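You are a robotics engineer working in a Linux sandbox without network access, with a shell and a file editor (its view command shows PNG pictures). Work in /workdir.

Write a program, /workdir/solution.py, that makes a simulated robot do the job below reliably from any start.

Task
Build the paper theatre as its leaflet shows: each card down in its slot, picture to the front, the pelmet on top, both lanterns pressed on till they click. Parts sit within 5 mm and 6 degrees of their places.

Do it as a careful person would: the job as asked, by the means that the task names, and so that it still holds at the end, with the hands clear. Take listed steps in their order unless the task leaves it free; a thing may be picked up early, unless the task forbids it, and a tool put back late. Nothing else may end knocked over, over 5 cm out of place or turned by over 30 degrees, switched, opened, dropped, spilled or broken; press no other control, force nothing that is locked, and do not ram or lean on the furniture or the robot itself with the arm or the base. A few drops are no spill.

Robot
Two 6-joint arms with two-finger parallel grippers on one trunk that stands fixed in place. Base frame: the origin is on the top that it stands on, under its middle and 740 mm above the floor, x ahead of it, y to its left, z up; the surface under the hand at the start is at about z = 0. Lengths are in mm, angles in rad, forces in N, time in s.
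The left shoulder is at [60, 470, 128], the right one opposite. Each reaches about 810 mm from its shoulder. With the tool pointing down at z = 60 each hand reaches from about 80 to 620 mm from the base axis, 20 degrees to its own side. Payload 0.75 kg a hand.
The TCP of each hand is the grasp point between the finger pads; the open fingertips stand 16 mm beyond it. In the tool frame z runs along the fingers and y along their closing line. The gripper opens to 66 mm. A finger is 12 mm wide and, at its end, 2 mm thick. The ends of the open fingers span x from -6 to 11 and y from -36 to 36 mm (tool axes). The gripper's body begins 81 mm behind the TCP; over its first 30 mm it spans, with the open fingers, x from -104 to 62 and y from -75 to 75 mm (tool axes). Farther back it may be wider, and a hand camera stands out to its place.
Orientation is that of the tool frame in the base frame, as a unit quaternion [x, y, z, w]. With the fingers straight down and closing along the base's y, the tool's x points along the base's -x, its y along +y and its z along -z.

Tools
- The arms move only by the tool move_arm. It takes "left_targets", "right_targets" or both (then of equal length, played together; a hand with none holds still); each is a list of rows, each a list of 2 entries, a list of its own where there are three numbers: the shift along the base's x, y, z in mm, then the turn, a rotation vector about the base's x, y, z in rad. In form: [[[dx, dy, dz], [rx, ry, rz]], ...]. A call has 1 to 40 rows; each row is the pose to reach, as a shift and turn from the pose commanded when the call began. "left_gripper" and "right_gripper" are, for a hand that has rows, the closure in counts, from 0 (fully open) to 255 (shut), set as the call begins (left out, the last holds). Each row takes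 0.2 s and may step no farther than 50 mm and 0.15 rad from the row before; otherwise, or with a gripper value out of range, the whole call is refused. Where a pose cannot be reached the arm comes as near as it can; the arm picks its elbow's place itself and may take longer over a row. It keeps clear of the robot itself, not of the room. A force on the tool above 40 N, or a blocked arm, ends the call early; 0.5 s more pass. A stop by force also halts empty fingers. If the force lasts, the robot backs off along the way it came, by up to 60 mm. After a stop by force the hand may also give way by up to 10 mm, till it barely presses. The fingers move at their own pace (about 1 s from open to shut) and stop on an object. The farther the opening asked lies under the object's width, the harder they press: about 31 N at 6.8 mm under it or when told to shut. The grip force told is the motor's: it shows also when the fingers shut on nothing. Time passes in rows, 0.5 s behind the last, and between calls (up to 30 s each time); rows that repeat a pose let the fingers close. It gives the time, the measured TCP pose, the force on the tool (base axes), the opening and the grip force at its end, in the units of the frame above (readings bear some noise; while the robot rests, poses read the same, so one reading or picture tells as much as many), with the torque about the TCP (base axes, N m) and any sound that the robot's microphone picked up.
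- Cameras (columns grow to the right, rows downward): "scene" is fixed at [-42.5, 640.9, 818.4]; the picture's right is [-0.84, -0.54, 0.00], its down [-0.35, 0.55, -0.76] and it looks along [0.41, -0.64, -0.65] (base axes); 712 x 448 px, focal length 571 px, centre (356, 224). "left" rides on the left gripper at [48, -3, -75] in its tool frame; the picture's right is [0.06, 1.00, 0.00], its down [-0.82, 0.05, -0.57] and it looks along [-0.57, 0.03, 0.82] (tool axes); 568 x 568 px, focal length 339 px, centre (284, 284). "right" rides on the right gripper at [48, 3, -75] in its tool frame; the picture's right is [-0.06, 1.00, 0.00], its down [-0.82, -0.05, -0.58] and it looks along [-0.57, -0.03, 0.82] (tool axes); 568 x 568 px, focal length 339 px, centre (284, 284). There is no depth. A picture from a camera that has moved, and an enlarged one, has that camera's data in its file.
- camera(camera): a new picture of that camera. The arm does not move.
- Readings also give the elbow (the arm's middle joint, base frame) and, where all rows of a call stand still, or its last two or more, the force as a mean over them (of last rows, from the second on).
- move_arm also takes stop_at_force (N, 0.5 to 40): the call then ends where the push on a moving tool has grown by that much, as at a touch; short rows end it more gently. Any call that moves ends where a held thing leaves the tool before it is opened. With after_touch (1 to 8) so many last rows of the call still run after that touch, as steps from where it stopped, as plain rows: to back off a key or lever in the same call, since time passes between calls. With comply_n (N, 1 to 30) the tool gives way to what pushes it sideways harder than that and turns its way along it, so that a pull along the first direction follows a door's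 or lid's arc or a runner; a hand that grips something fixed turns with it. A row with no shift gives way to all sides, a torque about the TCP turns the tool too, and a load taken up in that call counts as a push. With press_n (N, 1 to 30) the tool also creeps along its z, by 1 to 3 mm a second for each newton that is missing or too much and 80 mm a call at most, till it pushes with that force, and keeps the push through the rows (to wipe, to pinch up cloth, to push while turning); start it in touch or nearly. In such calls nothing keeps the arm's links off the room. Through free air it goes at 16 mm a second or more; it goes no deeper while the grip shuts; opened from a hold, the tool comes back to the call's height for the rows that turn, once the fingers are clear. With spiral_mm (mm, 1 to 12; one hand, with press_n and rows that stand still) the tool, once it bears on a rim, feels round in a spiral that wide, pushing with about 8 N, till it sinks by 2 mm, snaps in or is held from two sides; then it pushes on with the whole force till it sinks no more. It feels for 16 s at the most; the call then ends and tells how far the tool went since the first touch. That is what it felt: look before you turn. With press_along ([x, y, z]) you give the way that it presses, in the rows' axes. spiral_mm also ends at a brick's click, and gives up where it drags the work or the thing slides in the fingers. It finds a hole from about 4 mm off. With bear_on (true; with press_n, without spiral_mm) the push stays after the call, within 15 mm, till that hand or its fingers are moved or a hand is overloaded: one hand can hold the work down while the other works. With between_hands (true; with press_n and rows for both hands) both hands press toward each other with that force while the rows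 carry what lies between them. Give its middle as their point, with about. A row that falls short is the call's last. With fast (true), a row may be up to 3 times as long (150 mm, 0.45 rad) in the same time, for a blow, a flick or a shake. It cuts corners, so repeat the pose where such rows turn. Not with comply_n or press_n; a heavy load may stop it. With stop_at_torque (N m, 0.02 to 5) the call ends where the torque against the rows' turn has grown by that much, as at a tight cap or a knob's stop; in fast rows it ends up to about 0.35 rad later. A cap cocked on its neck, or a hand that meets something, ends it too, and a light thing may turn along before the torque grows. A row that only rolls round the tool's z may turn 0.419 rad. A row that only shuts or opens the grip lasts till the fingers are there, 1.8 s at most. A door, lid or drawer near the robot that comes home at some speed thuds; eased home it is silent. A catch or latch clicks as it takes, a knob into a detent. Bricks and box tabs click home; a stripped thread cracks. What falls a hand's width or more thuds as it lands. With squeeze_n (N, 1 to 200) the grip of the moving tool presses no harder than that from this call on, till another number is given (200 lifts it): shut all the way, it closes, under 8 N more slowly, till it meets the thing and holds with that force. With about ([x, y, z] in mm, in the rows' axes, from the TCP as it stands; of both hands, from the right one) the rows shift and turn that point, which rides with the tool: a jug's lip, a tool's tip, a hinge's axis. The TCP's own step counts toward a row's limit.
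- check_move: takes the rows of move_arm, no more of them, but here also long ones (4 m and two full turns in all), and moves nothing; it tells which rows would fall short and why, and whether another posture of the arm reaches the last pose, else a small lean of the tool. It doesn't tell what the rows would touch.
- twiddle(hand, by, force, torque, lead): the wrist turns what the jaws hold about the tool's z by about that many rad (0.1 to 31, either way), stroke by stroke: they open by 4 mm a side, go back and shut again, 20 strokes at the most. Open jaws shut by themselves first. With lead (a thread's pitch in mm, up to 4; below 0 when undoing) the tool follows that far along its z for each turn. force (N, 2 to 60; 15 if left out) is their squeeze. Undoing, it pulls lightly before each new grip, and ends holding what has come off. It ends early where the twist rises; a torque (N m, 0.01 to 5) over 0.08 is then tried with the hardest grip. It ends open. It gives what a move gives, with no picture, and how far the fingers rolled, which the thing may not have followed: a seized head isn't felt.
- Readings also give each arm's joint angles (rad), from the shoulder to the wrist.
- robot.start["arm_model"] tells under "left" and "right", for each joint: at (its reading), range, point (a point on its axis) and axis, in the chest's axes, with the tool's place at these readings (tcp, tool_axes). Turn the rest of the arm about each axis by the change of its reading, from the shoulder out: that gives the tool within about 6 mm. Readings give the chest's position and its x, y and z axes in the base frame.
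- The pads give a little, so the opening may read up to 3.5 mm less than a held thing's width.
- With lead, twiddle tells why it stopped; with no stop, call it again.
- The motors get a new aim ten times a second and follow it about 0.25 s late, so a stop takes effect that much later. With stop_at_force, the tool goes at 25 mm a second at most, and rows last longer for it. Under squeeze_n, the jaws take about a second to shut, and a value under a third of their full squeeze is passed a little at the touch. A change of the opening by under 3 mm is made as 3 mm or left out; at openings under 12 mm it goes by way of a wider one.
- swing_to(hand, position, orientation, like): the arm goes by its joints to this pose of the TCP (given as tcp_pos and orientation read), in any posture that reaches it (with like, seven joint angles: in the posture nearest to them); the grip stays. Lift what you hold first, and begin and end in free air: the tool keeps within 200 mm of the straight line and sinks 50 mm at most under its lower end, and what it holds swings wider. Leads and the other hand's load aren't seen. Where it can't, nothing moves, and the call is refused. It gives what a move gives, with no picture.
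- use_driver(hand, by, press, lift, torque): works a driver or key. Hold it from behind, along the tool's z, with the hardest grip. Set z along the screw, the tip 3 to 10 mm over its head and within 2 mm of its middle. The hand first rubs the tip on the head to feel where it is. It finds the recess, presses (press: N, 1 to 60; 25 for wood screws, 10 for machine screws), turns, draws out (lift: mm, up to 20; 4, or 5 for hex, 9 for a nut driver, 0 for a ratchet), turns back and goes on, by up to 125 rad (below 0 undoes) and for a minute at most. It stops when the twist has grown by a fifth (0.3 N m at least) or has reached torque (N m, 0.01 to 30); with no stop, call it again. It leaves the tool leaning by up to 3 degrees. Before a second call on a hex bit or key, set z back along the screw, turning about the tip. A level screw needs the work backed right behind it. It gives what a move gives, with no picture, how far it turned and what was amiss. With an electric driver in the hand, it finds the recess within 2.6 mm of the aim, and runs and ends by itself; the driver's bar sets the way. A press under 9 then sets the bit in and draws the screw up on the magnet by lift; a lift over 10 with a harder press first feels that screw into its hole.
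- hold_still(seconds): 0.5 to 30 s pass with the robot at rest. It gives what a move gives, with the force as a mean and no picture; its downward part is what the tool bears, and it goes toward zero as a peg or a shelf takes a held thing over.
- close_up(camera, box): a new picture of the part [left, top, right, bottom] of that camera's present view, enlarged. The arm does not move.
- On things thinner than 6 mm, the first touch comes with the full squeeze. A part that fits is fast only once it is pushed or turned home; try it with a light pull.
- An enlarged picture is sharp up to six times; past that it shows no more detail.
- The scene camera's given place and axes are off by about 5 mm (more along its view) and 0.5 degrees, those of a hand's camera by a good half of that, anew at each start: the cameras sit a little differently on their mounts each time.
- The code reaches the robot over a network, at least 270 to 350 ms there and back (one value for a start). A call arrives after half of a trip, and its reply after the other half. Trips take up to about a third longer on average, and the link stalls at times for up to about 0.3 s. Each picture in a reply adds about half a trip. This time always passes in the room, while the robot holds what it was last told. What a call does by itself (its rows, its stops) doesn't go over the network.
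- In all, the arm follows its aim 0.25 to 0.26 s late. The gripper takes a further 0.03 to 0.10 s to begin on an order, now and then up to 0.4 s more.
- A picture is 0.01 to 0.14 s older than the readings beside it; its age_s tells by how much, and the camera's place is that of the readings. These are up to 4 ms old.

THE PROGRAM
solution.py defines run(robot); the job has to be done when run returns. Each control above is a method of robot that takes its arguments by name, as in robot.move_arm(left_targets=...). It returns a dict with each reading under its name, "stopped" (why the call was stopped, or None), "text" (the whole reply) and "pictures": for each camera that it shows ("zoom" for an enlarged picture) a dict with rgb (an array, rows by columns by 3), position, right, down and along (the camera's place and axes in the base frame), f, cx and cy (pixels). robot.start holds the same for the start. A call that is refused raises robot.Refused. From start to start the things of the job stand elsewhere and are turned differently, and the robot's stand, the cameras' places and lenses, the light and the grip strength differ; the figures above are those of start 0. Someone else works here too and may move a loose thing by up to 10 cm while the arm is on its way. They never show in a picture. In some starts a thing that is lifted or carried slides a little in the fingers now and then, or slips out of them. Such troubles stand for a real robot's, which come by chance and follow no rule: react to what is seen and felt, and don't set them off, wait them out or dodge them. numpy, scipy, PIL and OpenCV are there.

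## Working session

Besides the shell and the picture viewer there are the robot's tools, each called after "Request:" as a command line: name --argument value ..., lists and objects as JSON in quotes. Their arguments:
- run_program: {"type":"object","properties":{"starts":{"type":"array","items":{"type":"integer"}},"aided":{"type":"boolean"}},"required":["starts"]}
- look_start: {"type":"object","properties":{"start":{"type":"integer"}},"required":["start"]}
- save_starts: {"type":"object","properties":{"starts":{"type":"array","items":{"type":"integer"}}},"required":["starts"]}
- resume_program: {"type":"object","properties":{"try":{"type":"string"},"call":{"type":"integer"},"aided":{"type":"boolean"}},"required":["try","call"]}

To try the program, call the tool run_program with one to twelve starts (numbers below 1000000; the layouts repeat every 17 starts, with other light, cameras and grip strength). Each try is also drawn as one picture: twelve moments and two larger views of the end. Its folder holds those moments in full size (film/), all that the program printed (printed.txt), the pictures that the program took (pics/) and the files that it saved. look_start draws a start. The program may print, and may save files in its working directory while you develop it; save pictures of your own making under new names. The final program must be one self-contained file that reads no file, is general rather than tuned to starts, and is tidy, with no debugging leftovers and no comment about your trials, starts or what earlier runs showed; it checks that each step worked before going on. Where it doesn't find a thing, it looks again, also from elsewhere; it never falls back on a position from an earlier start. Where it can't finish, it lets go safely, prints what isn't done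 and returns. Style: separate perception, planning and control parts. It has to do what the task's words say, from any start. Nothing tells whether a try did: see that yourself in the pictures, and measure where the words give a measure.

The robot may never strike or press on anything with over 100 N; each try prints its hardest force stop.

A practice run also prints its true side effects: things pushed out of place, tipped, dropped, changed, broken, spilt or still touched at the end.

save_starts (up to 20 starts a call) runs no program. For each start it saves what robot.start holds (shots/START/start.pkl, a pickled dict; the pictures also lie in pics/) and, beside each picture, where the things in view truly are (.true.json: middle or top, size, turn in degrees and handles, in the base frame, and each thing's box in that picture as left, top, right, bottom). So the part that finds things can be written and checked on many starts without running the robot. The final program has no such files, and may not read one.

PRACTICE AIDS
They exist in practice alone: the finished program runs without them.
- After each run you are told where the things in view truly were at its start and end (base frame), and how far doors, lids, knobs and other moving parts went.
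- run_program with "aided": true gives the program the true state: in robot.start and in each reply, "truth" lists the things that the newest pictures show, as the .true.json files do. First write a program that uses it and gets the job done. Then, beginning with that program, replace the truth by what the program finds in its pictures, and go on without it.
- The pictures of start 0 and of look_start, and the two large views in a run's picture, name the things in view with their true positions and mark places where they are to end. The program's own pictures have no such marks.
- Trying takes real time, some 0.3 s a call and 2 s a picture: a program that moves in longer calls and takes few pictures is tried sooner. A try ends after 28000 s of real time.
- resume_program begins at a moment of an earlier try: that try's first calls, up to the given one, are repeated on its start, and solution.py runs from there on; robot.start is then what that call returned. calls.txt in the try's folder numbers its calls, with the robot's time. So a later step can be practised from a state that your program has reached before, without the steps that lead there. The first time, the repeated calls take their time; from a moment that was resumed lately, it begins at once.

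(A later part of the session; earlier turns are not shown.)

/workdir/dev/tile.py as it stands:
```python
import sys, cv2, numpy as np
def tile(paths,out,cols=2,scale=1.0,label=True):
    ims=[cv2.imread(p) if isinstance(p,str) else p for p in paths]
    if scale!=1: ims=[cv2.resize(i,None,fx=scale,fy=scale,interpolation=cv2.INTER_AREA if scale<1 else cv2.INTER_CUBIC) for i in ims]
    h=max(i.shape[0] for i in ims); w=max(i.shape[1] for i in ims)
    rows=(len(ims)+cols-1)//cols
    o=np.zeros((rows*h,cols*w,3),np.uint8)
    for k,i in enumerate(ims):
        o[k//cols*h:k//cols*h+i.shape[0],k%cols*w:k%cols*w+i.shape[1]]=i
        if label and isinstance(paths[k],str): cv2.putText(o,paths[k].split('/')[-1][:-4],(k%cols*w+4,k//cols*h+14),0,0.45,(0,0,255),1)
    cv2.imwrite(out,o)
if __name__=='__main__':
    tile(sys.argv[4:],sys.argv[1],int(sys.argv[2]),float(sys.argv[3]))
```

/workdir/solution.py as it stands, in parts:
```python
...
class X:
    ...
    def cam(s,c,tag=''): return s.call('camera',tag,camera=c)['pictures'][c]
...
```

Request:
run_program --starts '[12]'

```text
start 12: the program ran to its end; ended at 114 s after 94 calls; force stops 0; side effects: none; picture: runs/004_start12/film.png
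truly, at the start (base frame, mm): flower bed card middle [234.0, 128.0, 21.0], turned -90.0 degrees; goose card middle [284.0, 58.0, 37.0], turned -90.0 degrees; owl card middle [284.0, 198.0, 40.0], turned -90.0 degrees; cake card middle [284.0, 128.0, 45.0], turned -90.0 degrees; hills card middle [339.0, 128.0, 37.0], turned -90.0 degrees; night sky card middle [406.0, 128.0, 69.0], turned -90.0 degrees; blossom tree card middle [337.0, -278.0, 57.0], turned -90.0 degrees; blossom tree card middle [341.0, -418.0, 57.0], turned -90.0 degrees; fir tree card middle [337.0, -348.0, 60.0], turned -90.0 degrees; fir tree card middle [402.0, -423.0, 60.0], turned -90.0 degrees; curtain card middle [402.0, -351.0, 71.0], turned -90.0 degrees; curtain card middle [406.0, -265.0, 71.0], turned -90.0 degrees; red pelmet middle [284.0, -348.0, 25.0], turned -90.0 degrees; yellow lantern middle [244.0, -270.0, 27.0], turned -101.0 degrees; yellow lantern middle [244.0, -376.0, 27.0], turned -86.0 degrees; spacer strip middle [362.0, 450.0, 15.0], turned -90.0 degrees
truly, at the end (base frame, mm): flower bed card middle [234.0, 128.0, 21.0], turned -90.0 degrees; goose card middle [284.0, 58.0, 37.0], turned -90.0 degrees; owl card middle [284.0, 198.0, 40.0], turned -90.0 degrees; cake card middle [284.0, 128.0, 45.0], turned -90.0 degrees; hills card middle [339.0, 128.0, 37.0], turned -90.0 degrees; night sky card middle [406.0, 128.0, 69.0], turned -90.0 degrees; fir tree card middle [402.0, -423.0, 60.0], turned -90.0 degrees; curtain card middle [402.0, -351.0, 71.0], turned -90.0 degrees; curtain card middle [406.0, -265.0, 71.0], turned -90.0 degrees; red pelmet middle [284.0, -348.0, 25.0], turned -90.0 degrees; yellow lantern middle [244.0, -270.0, 27.0], turned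 -101.0 degrees; yellow lantern middle [244.0, -376.0, 27.0], turned -86.0 degrees; theatre stage middle [299.0, -110.0, 15.0], turned -90.0 degrees; spacer strip middle [362.0, 450.0, 15.0], turned -90.0 degrees; spacer strip middle [362.0, 500.0, 15.0], turned -90.0 degrees; spacer strip middle [362.0, 550.0, 15.0], turned -90.0 degrees
9.1  -1.5 -89.5] [-4.3, -5.6, -6.0]
2 1 [297.0, -110.5, 81.7] [179.1  -1.4 -89.5] [-0.6, -0.6, -4.9]
2 1 [296.8, -110.8, 82.2] [179.   -1.6 -89.5] [-2.7, -3.0, -6.7]
2 1 [296.5, -110.9, 82.9] [179.   -1.8 -89.5] [-1.9, -3.3, -6.8]
2 -1 [296.7, -110.7, 83.3] [179.   -1.6 -89.5] [1.5, 2.2, -3.3]
2 -1 [296.7, -110.6, 83.6] [179.   -1.6 -89.5] [1.1, 1.3, -2.1]
2 -1 [297.4, -109.8, 83.7] [179.2  -1.3 -89.5] [4.6, 5.9, 0.1]
2 -1 [297.6, -109.5, 83.8] [179.3  -1.2 -89.5] [3.3, 4.7, -0.3]
2 -1 [297.8, -109.3, 83.8] [179.3  -1.1 -89.5] [3.2, 4.7, 0.2]
2 -1 [298.0, -109.0, 83.7] [179.4  -1.1 -89.5] [3.3, 4.1, 0.9]
2 -1 [298.2, -108.4, 83.4] [179.5  -0.8 -89.5] [5.5, 8.3, 3.0]
2 -1 [298.2, -108.7, 82.4] [179.5  -0.8 -89.5] [5.7, 7.5, 3.0]
2 -1 [298.3, -108.6, 82.0] [179.6  -0.7 -89.5] [5.7, 6.4, 3.1]
2 -1 [298.4, -108.2, 81.9] [179.7  -0.6 -89.5] [2.4, 4.5, 2.0]
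2 -1 [298.3, -108.4, 81.0] [179.7  -0.5 -89.5] [4.9, 6.5, 3.9]
2 -1 [298.3, -108.3, 80.6] [179.7  -0.5 -89.5] [5.3, 5.4, 4.6]
2 2 [298.0, -108.3, 80.2] [179.7  -0.5 -89.5] [1.7, 1.3, 1.7]
2 2 [297.7, -108.8, 80.4] [179.6  -0.7 -89.5] [0.2, -0.2, -1.0]
clock: 113.1
left_tcp_pos: [396.8, 469.7, 270.1]
left_orientation: [0.001, 1.0, 0.001, -0.005]
left_contact_force: [-1.0, 0.3, 0.1]
left_moment: [-0.02, -0.02, -0.03]
left_gripper_width: 65.9
left_gripper_force: 0.2
left_joint angles: [0.002, -0.061, 0.0, 1.503, -0.002, 1.71, -0.002]
left_elbow: [100.9, 469.7, 431.1]
right_tcp_pos: [299.1, -107.2, 191.3]
right_orientation: [-0.706, 0.708, -0.003, -0.016]
right_contact_force: [-0.3, 1.3, -8.2]
right_moment: [0.21, -0.25, -0.04]
right_gripper_width: 0.0
right_gripper_force: 20.0
right_joint angles: [0.988, 0.283, 0.0, 1.316, 0.0, 1.574, -0.583]
right_elbow: [137.9, -352.1, 399.0]
right joints allow a turn about the tool's z of: [3.491, -2.443]
chest position: [0.0, 0.0, 127.9]
chest axes: [[1.0, 0.0, 0.0], [0.0, 1.0, 0.0], [0.0, 0.0, 1.0]]
[('move_arm', 0.92), ('move_arm', 1.64), ('move_arm', 0.79), ('camera', 1.3), ('move_arm', 1.03), ('move_arm', 0.82), ('camera', 0.77), ('close_up', 0.82), ('close_up', 0.75), ('close_up', 0.78), ('close_up', 0.91), ('move_arm', 0.94), ('move_arm', 0.85), ('camera', 0.78), ('move_arm', 1.71), ('camera', 1.12), ('move_arm', 2.65), ('move_arm', 0.85), ('camera', 0.92), ('camera', 0.86), ('move_arm', 1.22), ('move_arm', 0.89), ('camera', 0.79), ('move_arm', 1.09), ('move_arm', 0.94), ('move_arm', 1.1), ('move_arm', 0.82), ('move_arm', 0.81), ('move_arm', 0.79), ('move_arm', 1.02)]
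```

```bash
cd /workdir; R=runs/004_start12; head -62 $R/printed.txt; ls $R/pics | grep png | tr '\n' ' '; python3 dev/tile.py view/a.png 3 0.8 $R/pics/001_right.png $R/pics/002_right.png $R/pics/007_right.png $R/pics/008_right.png $R/pics/011_right.png $R/pics/015_right.png
```

```text
0 1 [297.8, -111.6, 85.5] [179.8  -0.4 -89.8] [-8.3, -13.8, -1.7]
0 1 [298.7, -110.6, 85.4] [179.8  -0.4 -89.6] [-10.2, -13.8, -2.0]
0 1 [299.1, -110.5, 85.6] [179.8  -0.4 -89.6] [-9.1, -12.1, -0.9]
0 1 [299.7, -110.3, 85.7] [179.8  -0.4 -89.6] [-8.7, -12.6, -0.9]
0 1 [300.6, -110.6, 84.7] [179.7  -0.5 -89.6] [-9.0, -13.2, -1.8]
0 1 [301.8, -109.6, 84.6] [179.8  -0.4 -89.6] [-11.5, -14.1, -1.8]
0 1 [302.2, -109.7, 84.8] [179.8  -0.4 -89.6] [-8.8, -12.4, -2.0]
0 1 [303.6, -109.2, 85.1] [179.8  -0.4 -89.6] [-9.7, -11.3, -1.8]
0 -1 [303.8, -109.1, 85.2] [179.8  -0.4 -89.6] [-7.2, -11.5, -0.7]
0 -1 [303.8, -109.2, 85.3] [179.8  -0.4 -89.6] [-4.3, -6.6, -1.1]
0 -1 [303.8, -109.2, 85.3] [179.8  -0.5 -89.6] [-3.6, -6.7, -1.0]
0 -1 [303.6, -109.1, 85.2] [179.7  -0.5 -89.6] [0.1, -0.9, 1.0]
0 -1 [302.2, -108.6, 85.0] [179.7  -0.5 -89.5] [3.2, 4.5, 4.3]
0 -1 [301.9, -109.0, 84.5] [179.7  -0.6 -89.5] [5.2, 5.6, 3.1]
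0 -1 [300.7, -109.4, 83.2] [179.6  -0.7 -89.5] [5.2, 6.4, 3.2]
0 -1 [299.4, -109.4, 82.7] [179.5  -0.8 -89.5] [5.8, 6.1, 3.0]
0 -1 [298.9, -109.2, 82.5] [179.5  -0.8 -89.5] [5.4, 7.2, 3.1]
0 -1 [297.3, -109.5, 81.1] [179.4  -0.9 -89.5] [6.6, 9.3, 3.2]
0 -1 [296.8, -109.3, 80.8] [179.4  -1.1 -89.5] [6.8, 8.2, 2.3]
0 -1 [296.4, -109.0, 80.7] [179.4  -0.9 -89.5] [6.4, 8.9, 1.7]
0 2 [296.2, -109.1, 80.6] [179.4  -1.1 -89.5] [3.9, 6.4, 1.6]
0 2 [296.2, -109.2, 80.5] [179.4  -1.1 -89.5] [-0.7, -1.3, -0.5]
1 1 [296.3, -109.1, 80.6] [179.4  -0.9 -89.5] [-5.0, -5.9, -3.2]
1 1 [296.4, -108.9, 80.9] [179.6  -0.9 -89.5] [-4.5, -8.0, -3.2]
1 1 [297.3, -107.3, 82.5] [179.6  -0.7 -89.5] [-6.5, -10.4, -2.6]
1 1 [297.6, -107.3, 83.3] [179.6  -0.7 -89.5] [-7.6, -12.8, -3.2]
1 1 [298.2, -105.7, 84.4] [179.8  -0.5 -89.5] [-8.8, -15.0, -2.4]
1 1 [297.8, -105.1, 84.8] [179.8  -0.4 -89.5] [-7.8, -14.3, -2.3]
1 1 [298.3, -103.7, 85.1] [179.8  -0.4 -89.5] [-8.7, -14.9, -2.5]
1 1 [297.2, -102.7, 85.1] [179.8  -0.4 -89.5] [-8.9, -14.3, -1.7]
1 -1 [297.2, -102.5, 85.2] [179.8  -0.4 -89.5] [-2.9, -5.2, -0.8]
1 -1 [297.2, -102.5, 85.2] [179.8  -0.4 -89.5] [-2.2, -3.2, 1.0]
1 -1 [297.5, -102.8, 85.0] [179.8  -0.5 -89.5] [0.4, 2.3, 2.3]
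1 -1 [297.8, -104.2, 83.9] [179.7  -0.6 -89.5] [3.4, 6.6, 3.9]
1 -1 [297.8, -104.5, 83.6] [179.6  -0.7 -89.6] [2.9, 5.9, 4.5]
1 -1 [297.2, -105.2, 82.7] [179.5  -0.8 -89.6] [4.9, 7.9, 4.0]
1 -1 [296.4, -106.7, 80.9] [179.4  -1.1 -89.7] [5.5, 11.2, 2.2]
1 -1 [296.4, -107.5, 80.3] [179.3  -1.1 -89.5] [5.8, 11.0, 2.8]
1 -1 [297.1, -108.1, 80.4] [179.3  -1.1 -89.7] [6.7, 10.3, 1.2]
1 -1 [296.6, -110.4, 77.9] [179.1  -1.4 -89.7] [7.8, 12.2, 0.9]
1 -1 [296.6, -110.5, 77.8] [179.1  -1.4 -89.7] [4.7, 9.4, 0.1]
1 -1 [297.3, -112.6, 76.6] [179.   -1.5 -89.7] [8.7, 13.5, 0.2]
1 2 [297.4, -112.5, 76.8] [179.1  -1.5 -89.7] [-2.2, -2.1, -3.9]
1 2 [298.0, -111.5, 78.1] [179.2  -1.3 -89.7] [-4.6, -7.3, -4.1]
2 1 [297.7, -111.5, 78.7] [179.1  -1.4 -89.7] [-3.5, -6.9, -5.4]
2 1 [297.3, -111.0, 79.0] [179.2  -1.3 -89.5] [0.5, -1.5, -4.4]
2 1 [296.7, -110.9, 79.4] [179.1  -1.5 -89.5] [-1.5, -2.3, -5.5]
2 1 [296.7, -110.8, 79.8] [179.1  -1.5 -89.5] [-1.0, -1.4, -5.9]
2 1 [296.9, -110.7, 81.4] [179.1  -1.5 -89.5] [-4.3, -5.6, -6.0]
2 1 [297.0, -110.5, 81.7] [179.1  -1.4 -89.5] [-0.6, -0.6, -4.9]
2 1 [296.8, -110.8, 82.2] [179.   -1.6 -89.5] [-2.7, -3.0, -6.7]
2 1 [296.5, -110.9, 82.9] [179.   -1.8 -89.5] [-1.9, -3.3, -6.8]
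2 -1 [296.7, -110.7, 83.3] [179.   -1.6 -89.5] [1.5, 2.2, -3.3]
2 -1 [296.7, -110.6, 83.6] [179.   -1.6 -89.5] [1.1, 1.3, -2.1]
2 -1 [297.4, -109.8, 83.7] [179.2  -1.3 -89.5] [4.6, 5.9, 0.1]
2 -1 [297.6, -109.5, 83.8] [179.3  -1.2 -89.5] [3.3, 4.7, -0.3]
2 -1 [297.8, -109.3, 83.8] [179.3  -1.1 -89.5] [3.2, 4.7, 0.2]
2 -1 [298.0, -109.0, 83.7] [179.4  -1.1 -89.5] [3.3, 4.1, 0.9]
2 -1 [298.2, -108.4, 83.4] [179.5  -0.8 -89.5] [5.5, 8.3, 3.0]
2 -1 [298.2, -108.7, 82.4] [179.5  -0.8 -89.5] [5.7, 7.5, 3.0]
2 -1 [298.3, -108.6, 82.0] [179.6  -0.7 -89.5] [5.7, 6.4, 3.1]
2 -1 [298.4, -108.2, 81.9] [179.7  -0.6 -89.5] [2.4, 4.5, 2.0]
000_left.png 000_right.png 000_scene.png 005_right.png 008_right.png 009_zoom.png 010_zoom.png 011_zoom.png 013_zoom.png 016_right.png 019_right.png 023_right.png 024_scene.png 027_right.png 056_right.png 084_right.png 112_right.png 115_right.png [ WARN:0@0.007] global loadsave.cpp:275 findDecoder imread_('runs/004_start12/pics/001_right.png'): can't open/read file: check file path/integrity
[ WARN:0@0.008] global loadsave.cpp:275 findDecoder imread_('runs/004_start12/pics/002_right.png'): can't open/read file: check file path/integrity
[ WARN:0@0.008] global loadsave.cpp:275 findDecoder imread_('runs/004_start12/pics/007_right.png'): can't open/read file: check file path/integrity
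[ WARN:0@0.018] global loadsave.cpp:275 findDecoder imread_('runs/004_start12/pics/011_right.png'): can't open/read file: check file path/integrity
[ WARN:0@0.018] global loadsave.cpp:275 findDecoder imread_('runs/004_start12/pics/015_right.png'): can't open/read file: check file path/integrity
Traceback (most recent call last):
  File "/workdir/dev/tile.py", line 13, in <module>
    tile(sys.argv[4:],sys.argv[1],int(sys.argv[2]),float(sys.argv[3]))
    ~~~~^^^^^^^^^^^^^^^^^^^^^^^^^^^^^^^^^^^^^^^^^^^^^^^^^^^^^^^^^^^^^^
  File "/workdir/dev/tile.py", line 4, in tile
    if scale!=1: ims=[cv2.resize(i,None,fx=scale,fy=scale,interpolation=cv2.INTER_AREA if scale<1 else cv2.INTER_CUBIC) for i in ims]
                      ~~~~~~~~~~^^^^^^^^^^^^^^^^^^^^^^^^^^^^^^^^^^^^^^^^^^^^^^^^^^^^^^^^^^^^^^^^^^^^^^^^^^^^^^^^^^^^^^^
cv2.error: OpenCV(4.12.0) /io/opencv/modules/imgproc/src/resize.cpp:4208: error: (-215:Assertion failed) !ssize.empty() in function 'resize'
```

View /workdir/view/a.png

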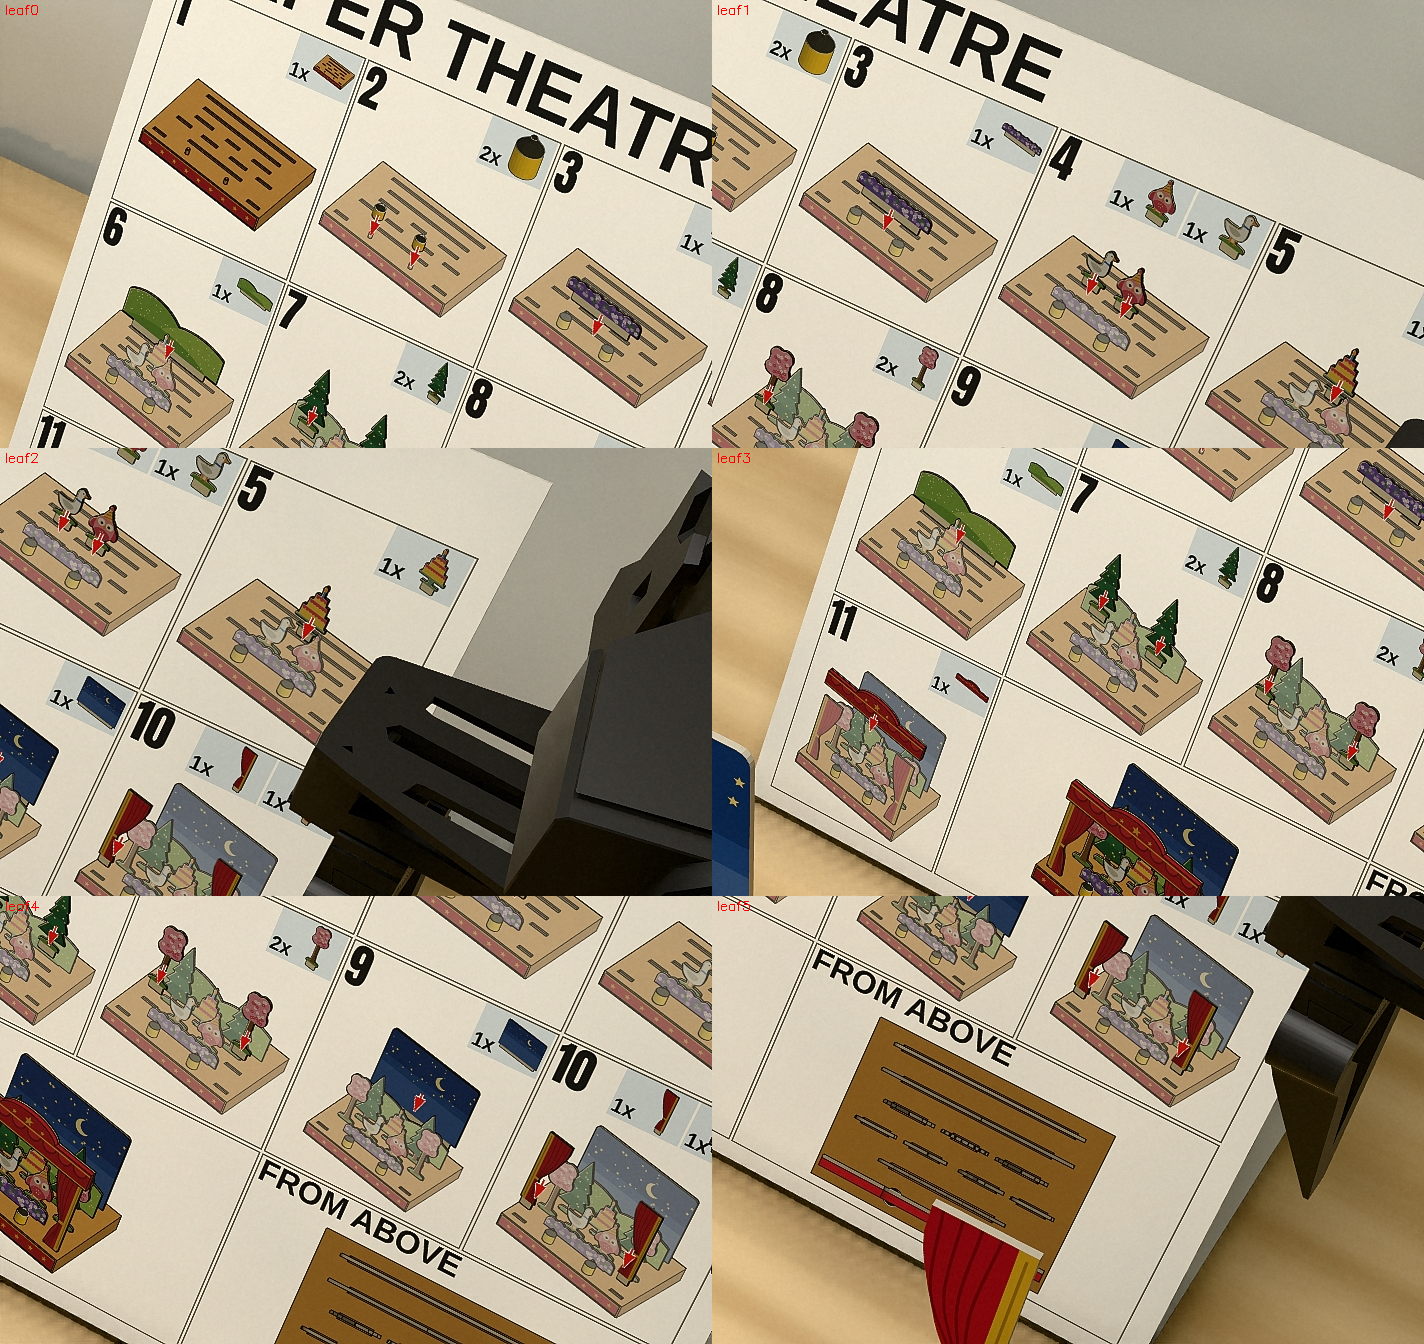

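```bash
cd /workdir && R=runs/004_start12; python3 dev/tile.py view/a.png 3 0.8 $R/pics/005_right.png $R/pics/008_right.png $R/pics/009_zoom.png $R/pics/023_right.png $R/pics/027_right.png $R/pics/115_right.png
```

```text
(no output)
```

View /workdir/view/a.png

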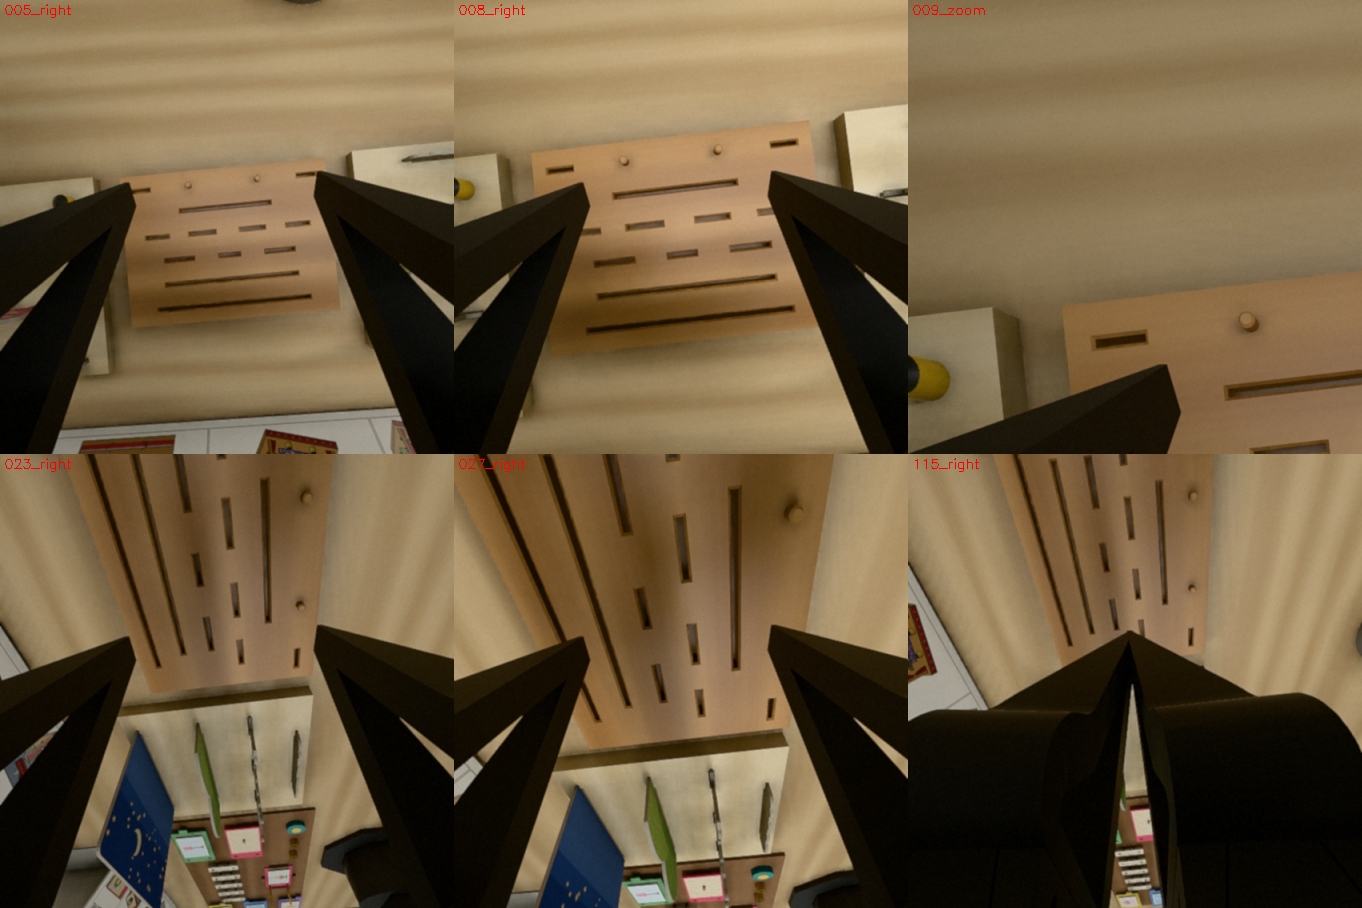

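```bash
cd /workdir && cat > dev/util.py <<'E'
import numpy as np, cv2, json, pickle
from scipy.spatial.transform import Rotation as Rot
from scipy.optimize import least_squares
def load(path):
    p=json.load(open(path[:-4]+'.json'))
    p={k:(np.array(v,float) if isinstance(v,list) else v) for k,v in p.items()}
    p['rgb']=cv2.imread(path)[:,:,::-1].copy(); return p
def proj(p,P):
    d=np.asarray(P,float)-p['position']
    return np.stack([p['cx']+p['f']*(d@p['right'])/(d@p['along']),p['cy']+p['f']*(d@p['down'])/(d@p['along'])],-1)
def rect(p,o,u,v,W,H,s,off=0.5):
    a,b=np.meshgrid((np.arange(int(W*s))+.5)/s,(np.arange(int(H*s))+.5)/s)
    P=np.array(o,float)+a[...,None]*np.array(u,float)+b[...,None]*np.array(v,float)
    q=(proj(p,P)-off).astype(np.float32)
    return cv2.remap(p['rgb'],q[...,0],q[...,1],cv2.INTER_CUBIC)
def moved(p,x):
    q=dict(p); R=Rot.from_rotvec(x[3:6]).as_matrix()
    q['position']=p['position']+x[:3]
    for k in('right','down','along'): q[k]=R@p[k]
    return q
def show(im,name='view/a.png'): cv2.imwrite(name,im[:,:,::-1])
E
cat > dev/t1.py <<'E'
import sys; sys.path.insert(0,'dev')
from util import *
p=load('runs/003_start12/pics/009_zoom.png')
S=np.array([299,-110,20.])
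C=S+np.array([[-75,103,0],[75,103,0],[75,-103,0],[-75,-103,0]])
print(proj(p,C), p['f'])
obs=np.array([[812.5-712,213],[981-712,11],[1323-712,201],[1163-712,430]])
r=least_squares(lambda x: np.r_[(proj(moved(p,x),C)-obs).ravel(),x[:3]/5,x[3:]/0.008],np.zeros(6)); print(r.x,r.fun)
q=moved(p,r.x)
im=rect(q,S+[85,113,0],[0,-1,0],[-1,0,0],226,170,5)
show(im)
E
python3 dev/t1.py
```

```text
[[ 96.96648055 225.26364588]
 [269.52668169  24.14050217]
 [611.38305837 217.13245709]
 [452.19375301 447.65002273]] 2146.9
[-1.99872770e+00 -4.65688401e+00  4.97388978e+00  1.27593582e-03
  7.46974506e-03 -3.11046003e-03] [-1.40319393 -1.00664725  0.68529207  0.40481797 -0.89479405  0.14360745
  1.59283366  0.45920993 -0.39974554 -0.9313768   0.99477796  0.15949198
  0.93371813 -0.3888075 ]
```

View /workdir/view/a.png

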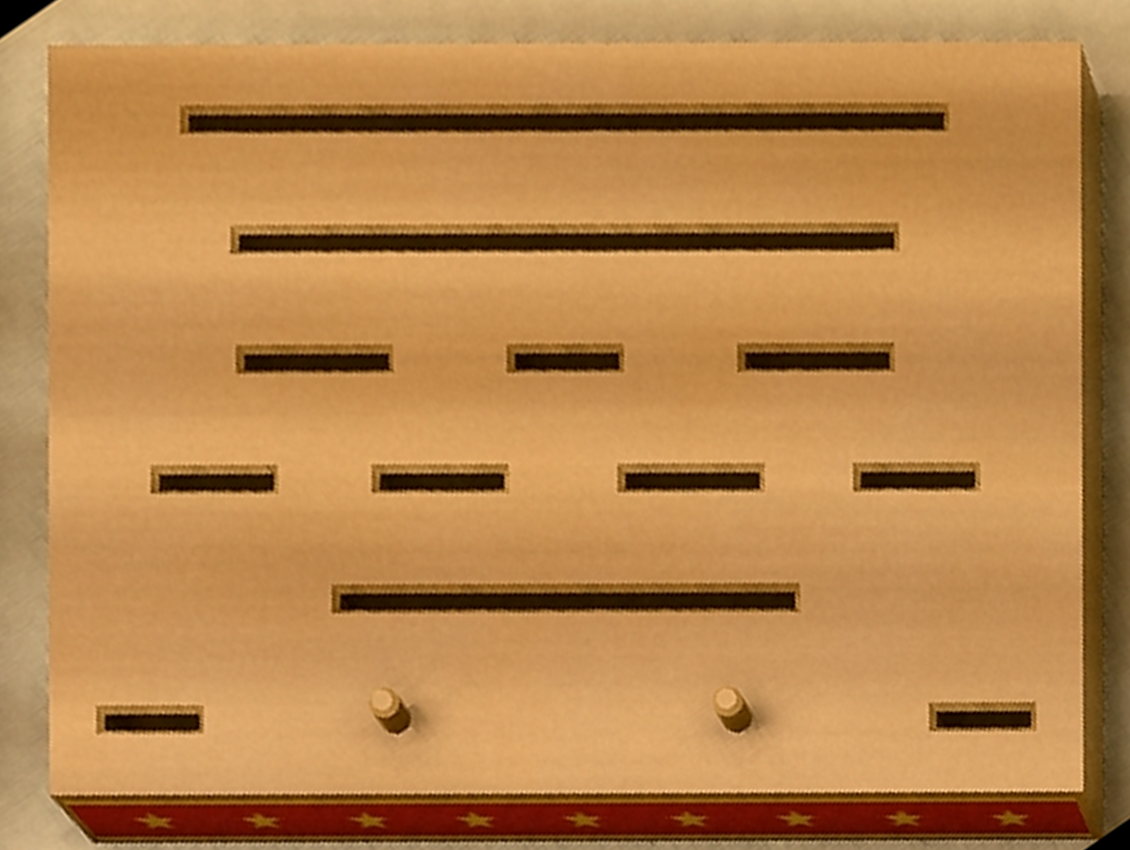

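```bash
cd /workdir && cat > dev/t2.py <<'E'
import sys; sys.path.insert(0,'dev')
from util import *
L=pickle.load(open('runs/004_start12/log.pkl','rb'))
for l in [l for l in L if l['tag']=='small' and l['name']=='move_arm'][:44]:
    r=l['r']; print(l['k']['right_targets'][0][0], np.array(r['right_joint angles'])[[0,1,3,4,5,6]], r['right_tcp_pos'], r['right_moment'])
p=load('runs/004_start12/pics/027_right.png')
im=p['rgb'][0:300,100:480]
show(cv2.resize(im,None,fx=3,fy=3,interpolation=cv2.INTER_CUBIC))
print(p['rgb'][150,342:364].T); print(p['rgb'][120,275:297].T)
E
python3 dev/t2.py
```

```text
[1.0, 0.0, 0.0] [ 0.984  0.325  1.616 -0.002  1.21  -0.59 ] [297.8, -111.6, 85.5] [0.24, -0.21, -0.04]
[1.0, 0.0, 0.0] [ 0.984  0.328  1.609 -0.002  1.213 -0.592] [298.7, -110.6, 85.4] [0.26, -0.17, -0.03]
[1.0, 0.0, 0.0] [ 0.984  0.328  1.607 -0.002  1.213 -0.593] [299.1, -110.5, 85.6] [0.18, -0.13, -0.05]
[1.0, 0.0, 0.0] [ 0.984  0.33   1.607 -0.002  1.213 -0.595] [299.7, -110.3, 85.7] [0.28, -0.22, -0.04]
[1.0, 0.0, 0.0] [ 0.981  0.333  1.604 -0.002  1.215 -0.597] [300.6, -110.6, 84.7] [0.18, -0.13, -0.01]
[1.0, 0.0, 0.0] [ 0.981  0.337  1.599 -0.002  1.215 -0.597] [301.8, -109.6, 84.6] [0.27, -0.2, -0.02]
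[1.0, 0.0, 0.0] [ 0.979  0.337  1.597 -0.002  1.215 -0.599] [302.2, -109.7, 84.8] [0.26, -0.18, -0.02]
[1.0, 0.0, 0.0] [ 0.977  0.34   1.592 -0.002  1.218 -0.6  ] [303.6, -109.2, 85.1] [0.26, -0.15, -0.09]
[-1.0, 0.0, 0.0] [ 0.977  0.34   1.592 -0.002  1.218 -0.6  ] [303.8, -109.1, 85.2] [0.26, -0.14, -0.06]
[-1.0, 0.0, 0.0] [ 0.977  0.34   1.59  -0.002  1.22  -0.6  ] [303.8, -109.2, 85.3] [0.31, -0.17, -0.02]
[-1.0, 0.0, 0.0] [ 0.977  0.342  1.59  -0.002  1.22  -0.6  ] [303.8, -109.2, 85.3] [0.26, -0.18, 0.03]
[-1.0, 0.0, 0.0] [ 0.977  0.342  1.59  -0.002  1.22  -0.6  ] [303.6, -109.1, 85.2] [0.15, -0.09, 0.07]
[-1.0, 0.0, 0.0] [ 0.981  0.342  1.59  -0.002  1.22  -0.599] [302.2, -108.6, 85.0] [-0.22, 0.16, 0.07]
[-1.0, 0.0, 0.0] [ 0.981  0.342  1.592 -0.002  1.22  -0.599] [301.9, -109.0, 84.5] [-0.15, 0.09, 0.05]
[-1.0, 0.0, 0.0] [ 0.983  0.342  1.597 -0.002  1.218 -0.597] [300.7, -109.4, 83.2] [-0.27, 0.19, 0.03]
[-1.0, 0.0, 0.0] [ 0.984  0.342  1.599 -0.002  1.218 -0.593] [299.4, -109.4, 82.7] [-0.26, 0.16, 0.06]
[-1.0, 0.0, 0.0] [ 0.986  0.342  1.6   -0.002  1.218 -0.593] [298.9, -109.2, 82.5] [-0.28, 0.2, 0.05]
[-1.0, 0.0, 0.0] [ 0.99   0.342  1.604 -0.002  1.215 -0.59 ] [297.3, -109.5, 81.1] [-0.28, 0.23, 0.0]
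[-1.0, 0.0, 0.0] [ 0.991  0.34   1.606 -0.002  1.215 -0.59 ] [296.8, -109.3, 80.8] [-0.33, 0.17, 0.04]
[-1.0, 0.0, 0.0] [ 0.991  0.34   1.607 -0.002  1.213 -0.588] [296.4, -109.0, 80.7] [-0.29, 0.21, 0.03]
[2.0, 0.0, 0.0] [ 0.991  0.34   1.607 -0.002  1.213 -0.588] [296.2, -109.1, 80.6] [-0.32, 0.21, 0.01]
[2.0, 0.0, 0.0] [ 0.991  0.34   1.607 -0.002  1.213 -0.588] [296.2, -109.2, 80.5] [0.07, -0.02, 0.03]
[0.0, 1.0, 0.0] [ 0.991  0.34   1.607 -0.002  1.213 -0.588] [296.3, -109.1, 80.6] [0.21, -0.17, -0.02]
[0.0, 1.0, 0.0] [ 0.991  0.34   1.607 -0.002  1.213 -0.588] [296.4, -108.9, 80.9] [0.08, -0.06, -0.01]
[0.0, 1.0, 0.0] [ 0.991  0.34   1.6   -0.002  1.215 -0.588] [297.3, -107.3, 82.5] [0.27, -0.19, 0.03]
[0.0, 1.0, 0.0] [ 0.991  0.34   1.597 -0.002  1.216 -0.588] [297.6, -107.3, 83.3] [0.29, -0.22, -0.02]
[0.0, 1.0, 0.0] [ 0.991  0.342  1.592 -0.002  1.218 -0.588] [298.2, -105.7, 84.4] [0.25, -0.2, 0.0]
[0.0, 1.0, 0.0] [ 0.995  0.342  1.59  -0.002  1.218 -0.586] [297.8, -105.1, 84.8] [0.27, -0.18, 0.04]
[0.0, 1.0, 0.0] [ 0.995  0.346  1.585 -0.002  1.22  -0.586] [298.3, -103.7, 85.1] [0.29, -0.2, 0.06]
[0.0, 1.0, 0.0] [ 0.998  0.347  1.581 -0.002  1.222 -0.583] [297.2, -102.7, 85.1] [0.28, -0.16, 0.03]
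[0.0, -1.0, 0.0] [ 0.998  0.347  1.581 -0.002  1.223 -0.583] [297.2, -102.5, 85.2] [0.29, -0.18, 0.01]
[0.0, -1.0, 0.0] [ 0.998  0.347  1.581 -0.002  1.223 -0.583] [297.2, -102.5, 85.2] [0.02, -0.02, 0.02]
[0.0, -1.0, 0.0] [ 0.997  0.347  1.581 -0.002  1.223 -0.583] [297.5, -102.8, 85.0] [-0.14, 0.1, -0.02]
[0.0, -1.0, 0.0] [ 0.995  0.347  1.585 -0.002  1.222 -0.585] [297.8, -104.2, 83.9] [-0.26, 0.18, -0.03]
[0.0, -1.0, 0.0] [ 0.995  0.347  1.587 -0.002  1.222 -0.585] [297.8, -104.5, 83.6] [-0.25, 0.18, -0.02]
[0.0, -1.0, 0.0] [ 0.995  0.347  1.588 -0.002  1.222 -0.585] [297.2, -105.2, 82.7] [-0.25, 0.17, -0.01]
[0.0, -1.0, 0.0] [ 0.995  0.347  1.595 -0.002  1.22  -0.585] [296.4, -106.7, 80.9] [-0.27, 0.22, -0.03]
[0.0, -1.0, 0.0] [ 0.993  0.347  1.597 -0.002  1.22  -0.585] [296.4, -107.5, 80.3] [-0.24, 0.21, -0.07]
[0.0, -1.0, 0.0] [ 0.991  0.347  1.599 -0.002  1.218 -0.586] [297.1, -108.1, 80.4] [-0.19, 0.11, -0.02]
[0.0, -1.0, 0.0] [ 0.99   0.347  1.607 -0.002  1.216 -0.59 ] [296.6, -110.4, 77.9] [-0.24, 0.13, -0.05]
[0.0, -1.0, 0.0] [ 0.99   0.346  1.607 -0.002  1.216 -0.59 ] [296.6, -110.5, 77.8] [-0.22, 0.17, -0.04]
[0.0, -1.0, 0.0] [ 0.986  0.346  1.614 -0.002  1.215 -0.592] [297.3, -112.6, 76.6] [-0.26, 0.18, -0.02]
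[0.0, 2.0, 0.0] [ 0.986  0.346  1.614 -0.002  1.213 -0.592] [297.4, -112.5, 76.8] [0.02, -0.03, -0.05]
[0.0, 2.0, 0.0] [ 0.986  0.346  1.611 -0.002  1.213 -0.592] [298.0, -111.5, 78.1] [0.17, -0.12, 0.03]
[[127 123 105  83  76  75  74  71  59  50  47  46  53  65  75  77  85 106
  117 117 118 116]
 [ 97  94  75  55  51  54  58  55  39  28  26  25  30  39  48  47  57  79
   89  88  89  89]
 [ 70  65  43  23  24  34  42  39  20   5   0   0   0   5  10  10  21  45
   56  56  57  56]]
[[111 112 111 104  92  89  88  76  70  67  64  62  63  63  60  63  81  87
   96 118 133 135]
 [ 83  84  82  75  62  61  62  55  52  51  48  48  48  50  43  41  55  58
   66  89 102 103]
 [ 44  47  45  36  22  22  28  29  34  36  34  32  32  31  21  13  19  19
   28  53  67  68]]
```

View /workdir/view/a.png

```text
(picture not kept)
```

```bash
cd /workdir && mkdir -p src
cat > src/a_geometry.py <<'E'
# ======================================================================================================
# Geometry: poses are 4 x 4 matrices, lengths in mm, angles in rad
# ======================================================================================================

X, Y, Z = np.eye(3)


def turn(rotvec):
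    return cv2.Rodrigues(np.asarray(rotvec, float))[0]


def rotvec_of(rotation):
    return Rotation.from_matrix(rotation).as_rotvec()


def pose(position=(0, 0, 0), rotation=np.eye(3)):
    matrix = np.eye(4)
    matrix[:3, :3], matrix[:3, 3] = rotation, position
    return matrix


def twist(six):
    """The pose given by a shift and a rotation vector."""
    return pose(six[:3], turn(six[3:]))


def inverse(matrix):
    return pose(-matrix[:3, :3].T @ matrix[:3, 3], matrix[:3, :3].T)


def apply(matrix, points):
    return np.asarray(points, float) @ matrix[:3, :3].T + matrix[:3, 3]


def nudged(matrix, six):
    """The pose shifted along, and turned about, the outer frame's axes."""
    return pose(matrix[:3, 3] + six[:3], turn(six[3:]) @ matrix[:3, :3])


def shifted(matrix, shift):
    return pose(matrix[:3, 3] + shift, matrix[:3, :3])


def gap(start, end):
    """The nudge that leads from one pose to another."""
    return np.r_[end[:3, 3] - start[:3, 3], rotvec_of(end[:3, :3] @ start[:3, :3].T)]


def unit(vectors):
    vectors = np.asarray(vectors, float)
    return vectors / np.maximum(np.linalg.norm(vectors, axis=-1, keepdims=True), 1e-9)


def spread(shift, angle_deg):
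    """Six standard deviations: of a shift in mm and of a turn in degrees."""
    return np.r_[np.broadcast_to(shift, 3), np.radians(np.broadcast_to(angle_deg, 3))].astype(float)
E
cat > dev/fit0.py <<'E'
import sys; sys.path.insert(0,'dev')
from util import *
from scipy.spatial.transform import Rotation
exec(open('src/a_geometry.py').read())
SLOTS=dict(sky=(60,0,150),hills=(36,0,130),f1=(12,50,28),f2=(12,-50,28),cake=(12,0,20),b1=(-12,70,22),b2=(-12,-70,22),goose=(-12,25,24),owl=(-12,-25,26),flower=(-36,0,90),c1=(-60,83,18),c2=(-60,-83,18))
def rims():
    P,N,ID=[],[],[]
    for k,(x,y,l) in enumerate(SLOTS.values()):
        n=max(3,int(l/5))
        for s in(-1,1):
            for t in (np.arange(n)+.5)/n-.5: P.append([x+s*2.9,y+t*l,0]); N.append([s,0,0]); ID.append(k*4+(s>0))
            for t in(-1,0,1): P.append([x+t,y+s*(l/2+1.8),0]); N.append([0,s,0]); ID.append(k*4+2+(s>0))
    P,N=np.array(P,float),np.array(N,float)
    return P,np.cross(Z,N),N,np.array(ID)
class View:
    def __init__(s,p):
        s.rgb=p['rgb'].astype(np.float32); s.f=p['f']; s.c=np.array([p['cx'],p['cy']])
        s.pose=pose(p['position'],Rotation.from_matrix(np.c_[p['right'],p['down'],p['along']]).as_matrix())
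    def px(s,Pc): return s.c+s.f*Pc[:,:2]/np.maximum(Pc[:,2:],1)
    def rimmap(s,dist):
        b=cv2.GaussianBlur(s.rgb[...,2]*0.7+s.rgb[...,1]*0.3,(0,0),0.7)+4
        k=int(s.f*10/dist)|1
        top=cv2.morphologyEx(cv2.GaussianBlur(b,(0,0),1),cv2.MORPH_CLOSE,np.ones((k,k),np.uint8))
        s.rim=np.clip(b/top,0.55,1.0)
def geo(v,T,P,Tn,N):
    p=v.px(apply(T,P)); t=unit(v.px(apply(T,P+Tn*.5))-p); n=t[:,::-1]*[1,-1]
    n*=np.sign(((v.px(apply(T,P+N*.5))-p)*n).sum(1))[:,None]
    return p,t,n
def fit(v,obj,cam,sig=spread(10,4),R=70):
    P,Tn,N,ID=rims()
    v.rimmap(np.linalg.norm(obj[:3,3]-cam[:3,3])*0.8)
    H,W=v.rim.shape
    g=cv2.GaussianBlur(v.rim,(0,0),1.0); gy,gx=np.gradient(g)
    maps=[np.pad(cv2.GaussianBlur(np.clip(gx*np.cos(a)+gy*np.sin(a)-0.5*np.abs(-gx*np.sin(a)+gy*np.cos(a))-0.01,0,0.06),(0,0),1.5),2*R) for a in np.arange(16)*np.pi/8]
    best=(-1,)
    for roll in np.radians(np.arange(-7,7.1,1)):
      for dz in(-8,0,8):
        c=cam@twist(np.r_[0,0,dz,0,0,roll]); p,t,n=geo(v,inverse(c)@obj,P,Tn,N)
        ok=(p[:,0]>-R)&(p[:,0]<W+R-1)&(p[:,1]>-R)&(p[:,1]<H+R-1)
        sc=np.zeros((2*R+1,2*R+1),np.float32)
        for (u,w),b in zip(p[ok].astype(int),np.round(np.arctan2(n[ok,1],n[ok,0])/np.pi*8).astype(int)%16):
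            sc+=maps[b][w+R:w+3*R+1,u+R:u+3*R+1]
        j,i=np.unravel_index(sc.argmax(),sc.shape)
        if sc.max()>best[0]: best=(sc.max(),p[ok]+[i-R,j-R],ok)
    F=lambda x: inverse(nudged(cam,x))@obj
    x=least_squares(lambda x:np.r_[(v.px(apply(F(x),P[best[2]]))-best[1]).ravel()/20,x/sig],np.zeros(6)).x
    for r in(8,6,4,3,2,2,1.5):
        p,t,n=geo(v,F(x),P,Tn,N)
        ok=(p[:,0]>4)&(p[:,0]<W-4)&(p[:,1]>4)&(p[:,1]<H-4)
        s=np.arange(-2*r-1,2*r+1.01,0.25)
        prof=sum(cv2.remap(v.rim,*(p[:,None]+s[None,:,None]*n[:,None]+k*t[:,None]-0.5).astype(np.float32).transpose(2,0,1),cv2.INTER_CUBIC) for k in(-1,0,1))/3
        d=prof[:,8:]-prof[:,:-8]; s=s[4:-4]
        j=(d*np.exp(-.5*(s/r)**2)).argmax(1)
        w=np.clip(d,0,None)**2*(np.abs(s[None]-s[j][:,None])<=1.6)
        off=(w*s).sum(1)/(w.sum(1)+1e-9); ok&=d[np.arange(len(j)),j]>0.08
        q=p+off[:,None]*n
        res=least_squares(lambda x:np.r_[((v.px(apply(F(x),P))-q)*n).sum(1)[ok]/(r/3),x/sig],x,loss='cauchy'); x=res.x
    e=((v.px(apply(F(x),P))-q)*n).sum(1)
    return nudged(cam,x),e,ok,q,ID
if __name__=='__main__':
    import glob
    L=[l for l in pickle.load(open('runs/004_start12/log.pkl','rb')) if l['name']=='camera' and l['k']['camera']=='right']
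    np.set_printoptions(precision=2,suppress=True,linewidth=150)
    ims=[]
    for l in L:
        v=View(l['r']['pictures']['right']); cam,e,ok,q,ID=fit(v,pose([299,-110,20]),v.pose)
        Tt=pose(l['last']['right_tcp_pos'],Rotation.from_quat(l['last']['right_orientation']).as_matrix())
        T2=cam@inverse(v.pose)@Tt
        d=gap(Tt,T2)
        print(l['tag'],Tt[:3,3],'err',d[:3],np.degrees(d[3:]),'tool',np.degrees(Tt[:3,:3].T@d[3:]),ok.sum(),np.median(np.abs(e[ok])).round(2), np.array(l['last']['right_joint angles'])[[0,1,3,4,5,6]])
        im=v.rgb.astype(np.uint8).copy()
        for a in q[ok]: cv2.circle(im,tuple(a.astype(int)),1,(0,255,0),-1)
        ims.append(im[:400,:,::-1])
    from tile import tile; tile(ims,'view/a.png',4,0.6)
E
time python3 dev/fit0.py
```

```text
top [ 287.8 -108.6  200. ] err [-4.41  2.21  0.69] [ 0.68  1.22 -2.86] tool [-2.2   1.22  1.94] 294 0.2 [0.81 0.51 1.05 0.47 1.99 0.92]
top [ 292.5 -110.2  129.5] err [-3.71  2.32  0.14] [ 0.81  1.21 -3.42] tool [-2.61  1.2   2.36] 286 0.23 [0.8  0.54 1.24 0.44 1.78 0.81]
top [ 330.5 -110.   127.7] err [-3.18  1.77 -0.07] [ 0.94  1.27 -3.19] tool [-2.6   1.28  2.07] 293 0.19 [0.75 0.65 1.04 0.42 1.89 0.8 ]
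v180 [ 302.2 -108.4  192.3] err [-4.7   1.2  -3.42] [ 1.83  1.56 -3.13] tool [-1.9   1.59  3.07] 294 0.24 [0.98 0.28 1.32 0.   1.57 0.96]
v-90 [ 300.7 -110.4  147.7] err [-4.87 -1.75 -4.01] [ 2.36  1.65 -3.47] tool [-1.64 -2.39  3.45] 257 0.11 [ 0.98  0.27  1.48  0.01  1.4  -0.6 ]
v-90 [ 297.6 -112.6   86.5] err [-4.42 -1.26 -4.29] [ 2.16  1.6  -3.93] tool [-1.61 -2.17  3.92] 253 0.13 [ 0.98  0.32  1.62 -0.    1.21 -0.59]
small [ 296.2 -109.2   80.5] err [-4.36 -1.48 -4.05] [ 2.17  1.63 -3.97] tool [-1.69 -2.23  3.91] 245 0.13 [ 0.99  0.34  1.61 -0.    1.21 -0.59]
small [ 298.  -111.5   78.1] err [-4.49 -1.3  -4.13] [ 2.11  1.59 -3.98] tool [-1.67 -2.18  3.91] 251 0.17 [ 0.99  0.35  1.61 -0.    1.21 -0.59]
small [ 297.7 -108.8   80.4] err [-4.43 -1.45 -4.16] [ 2.18  1.64 -3.97] tool [-1.67 -2.22  3.93] 244 0.16 [ 0.99  0.34  1.61 -0.    1.21 -0.59]
shut [ 299.1 -107.2  191.3] err [-5.45 -1.88 -3.84] [ 2.32  1.59 -3.1 ] tool [-1.68 -2.37  3.01] 261 0.1 [ 0.99  0.28  1.32  0.    1.57 -0.58]
real	0m4.727s
user	0m4.083s
sys	0m0.557s
```

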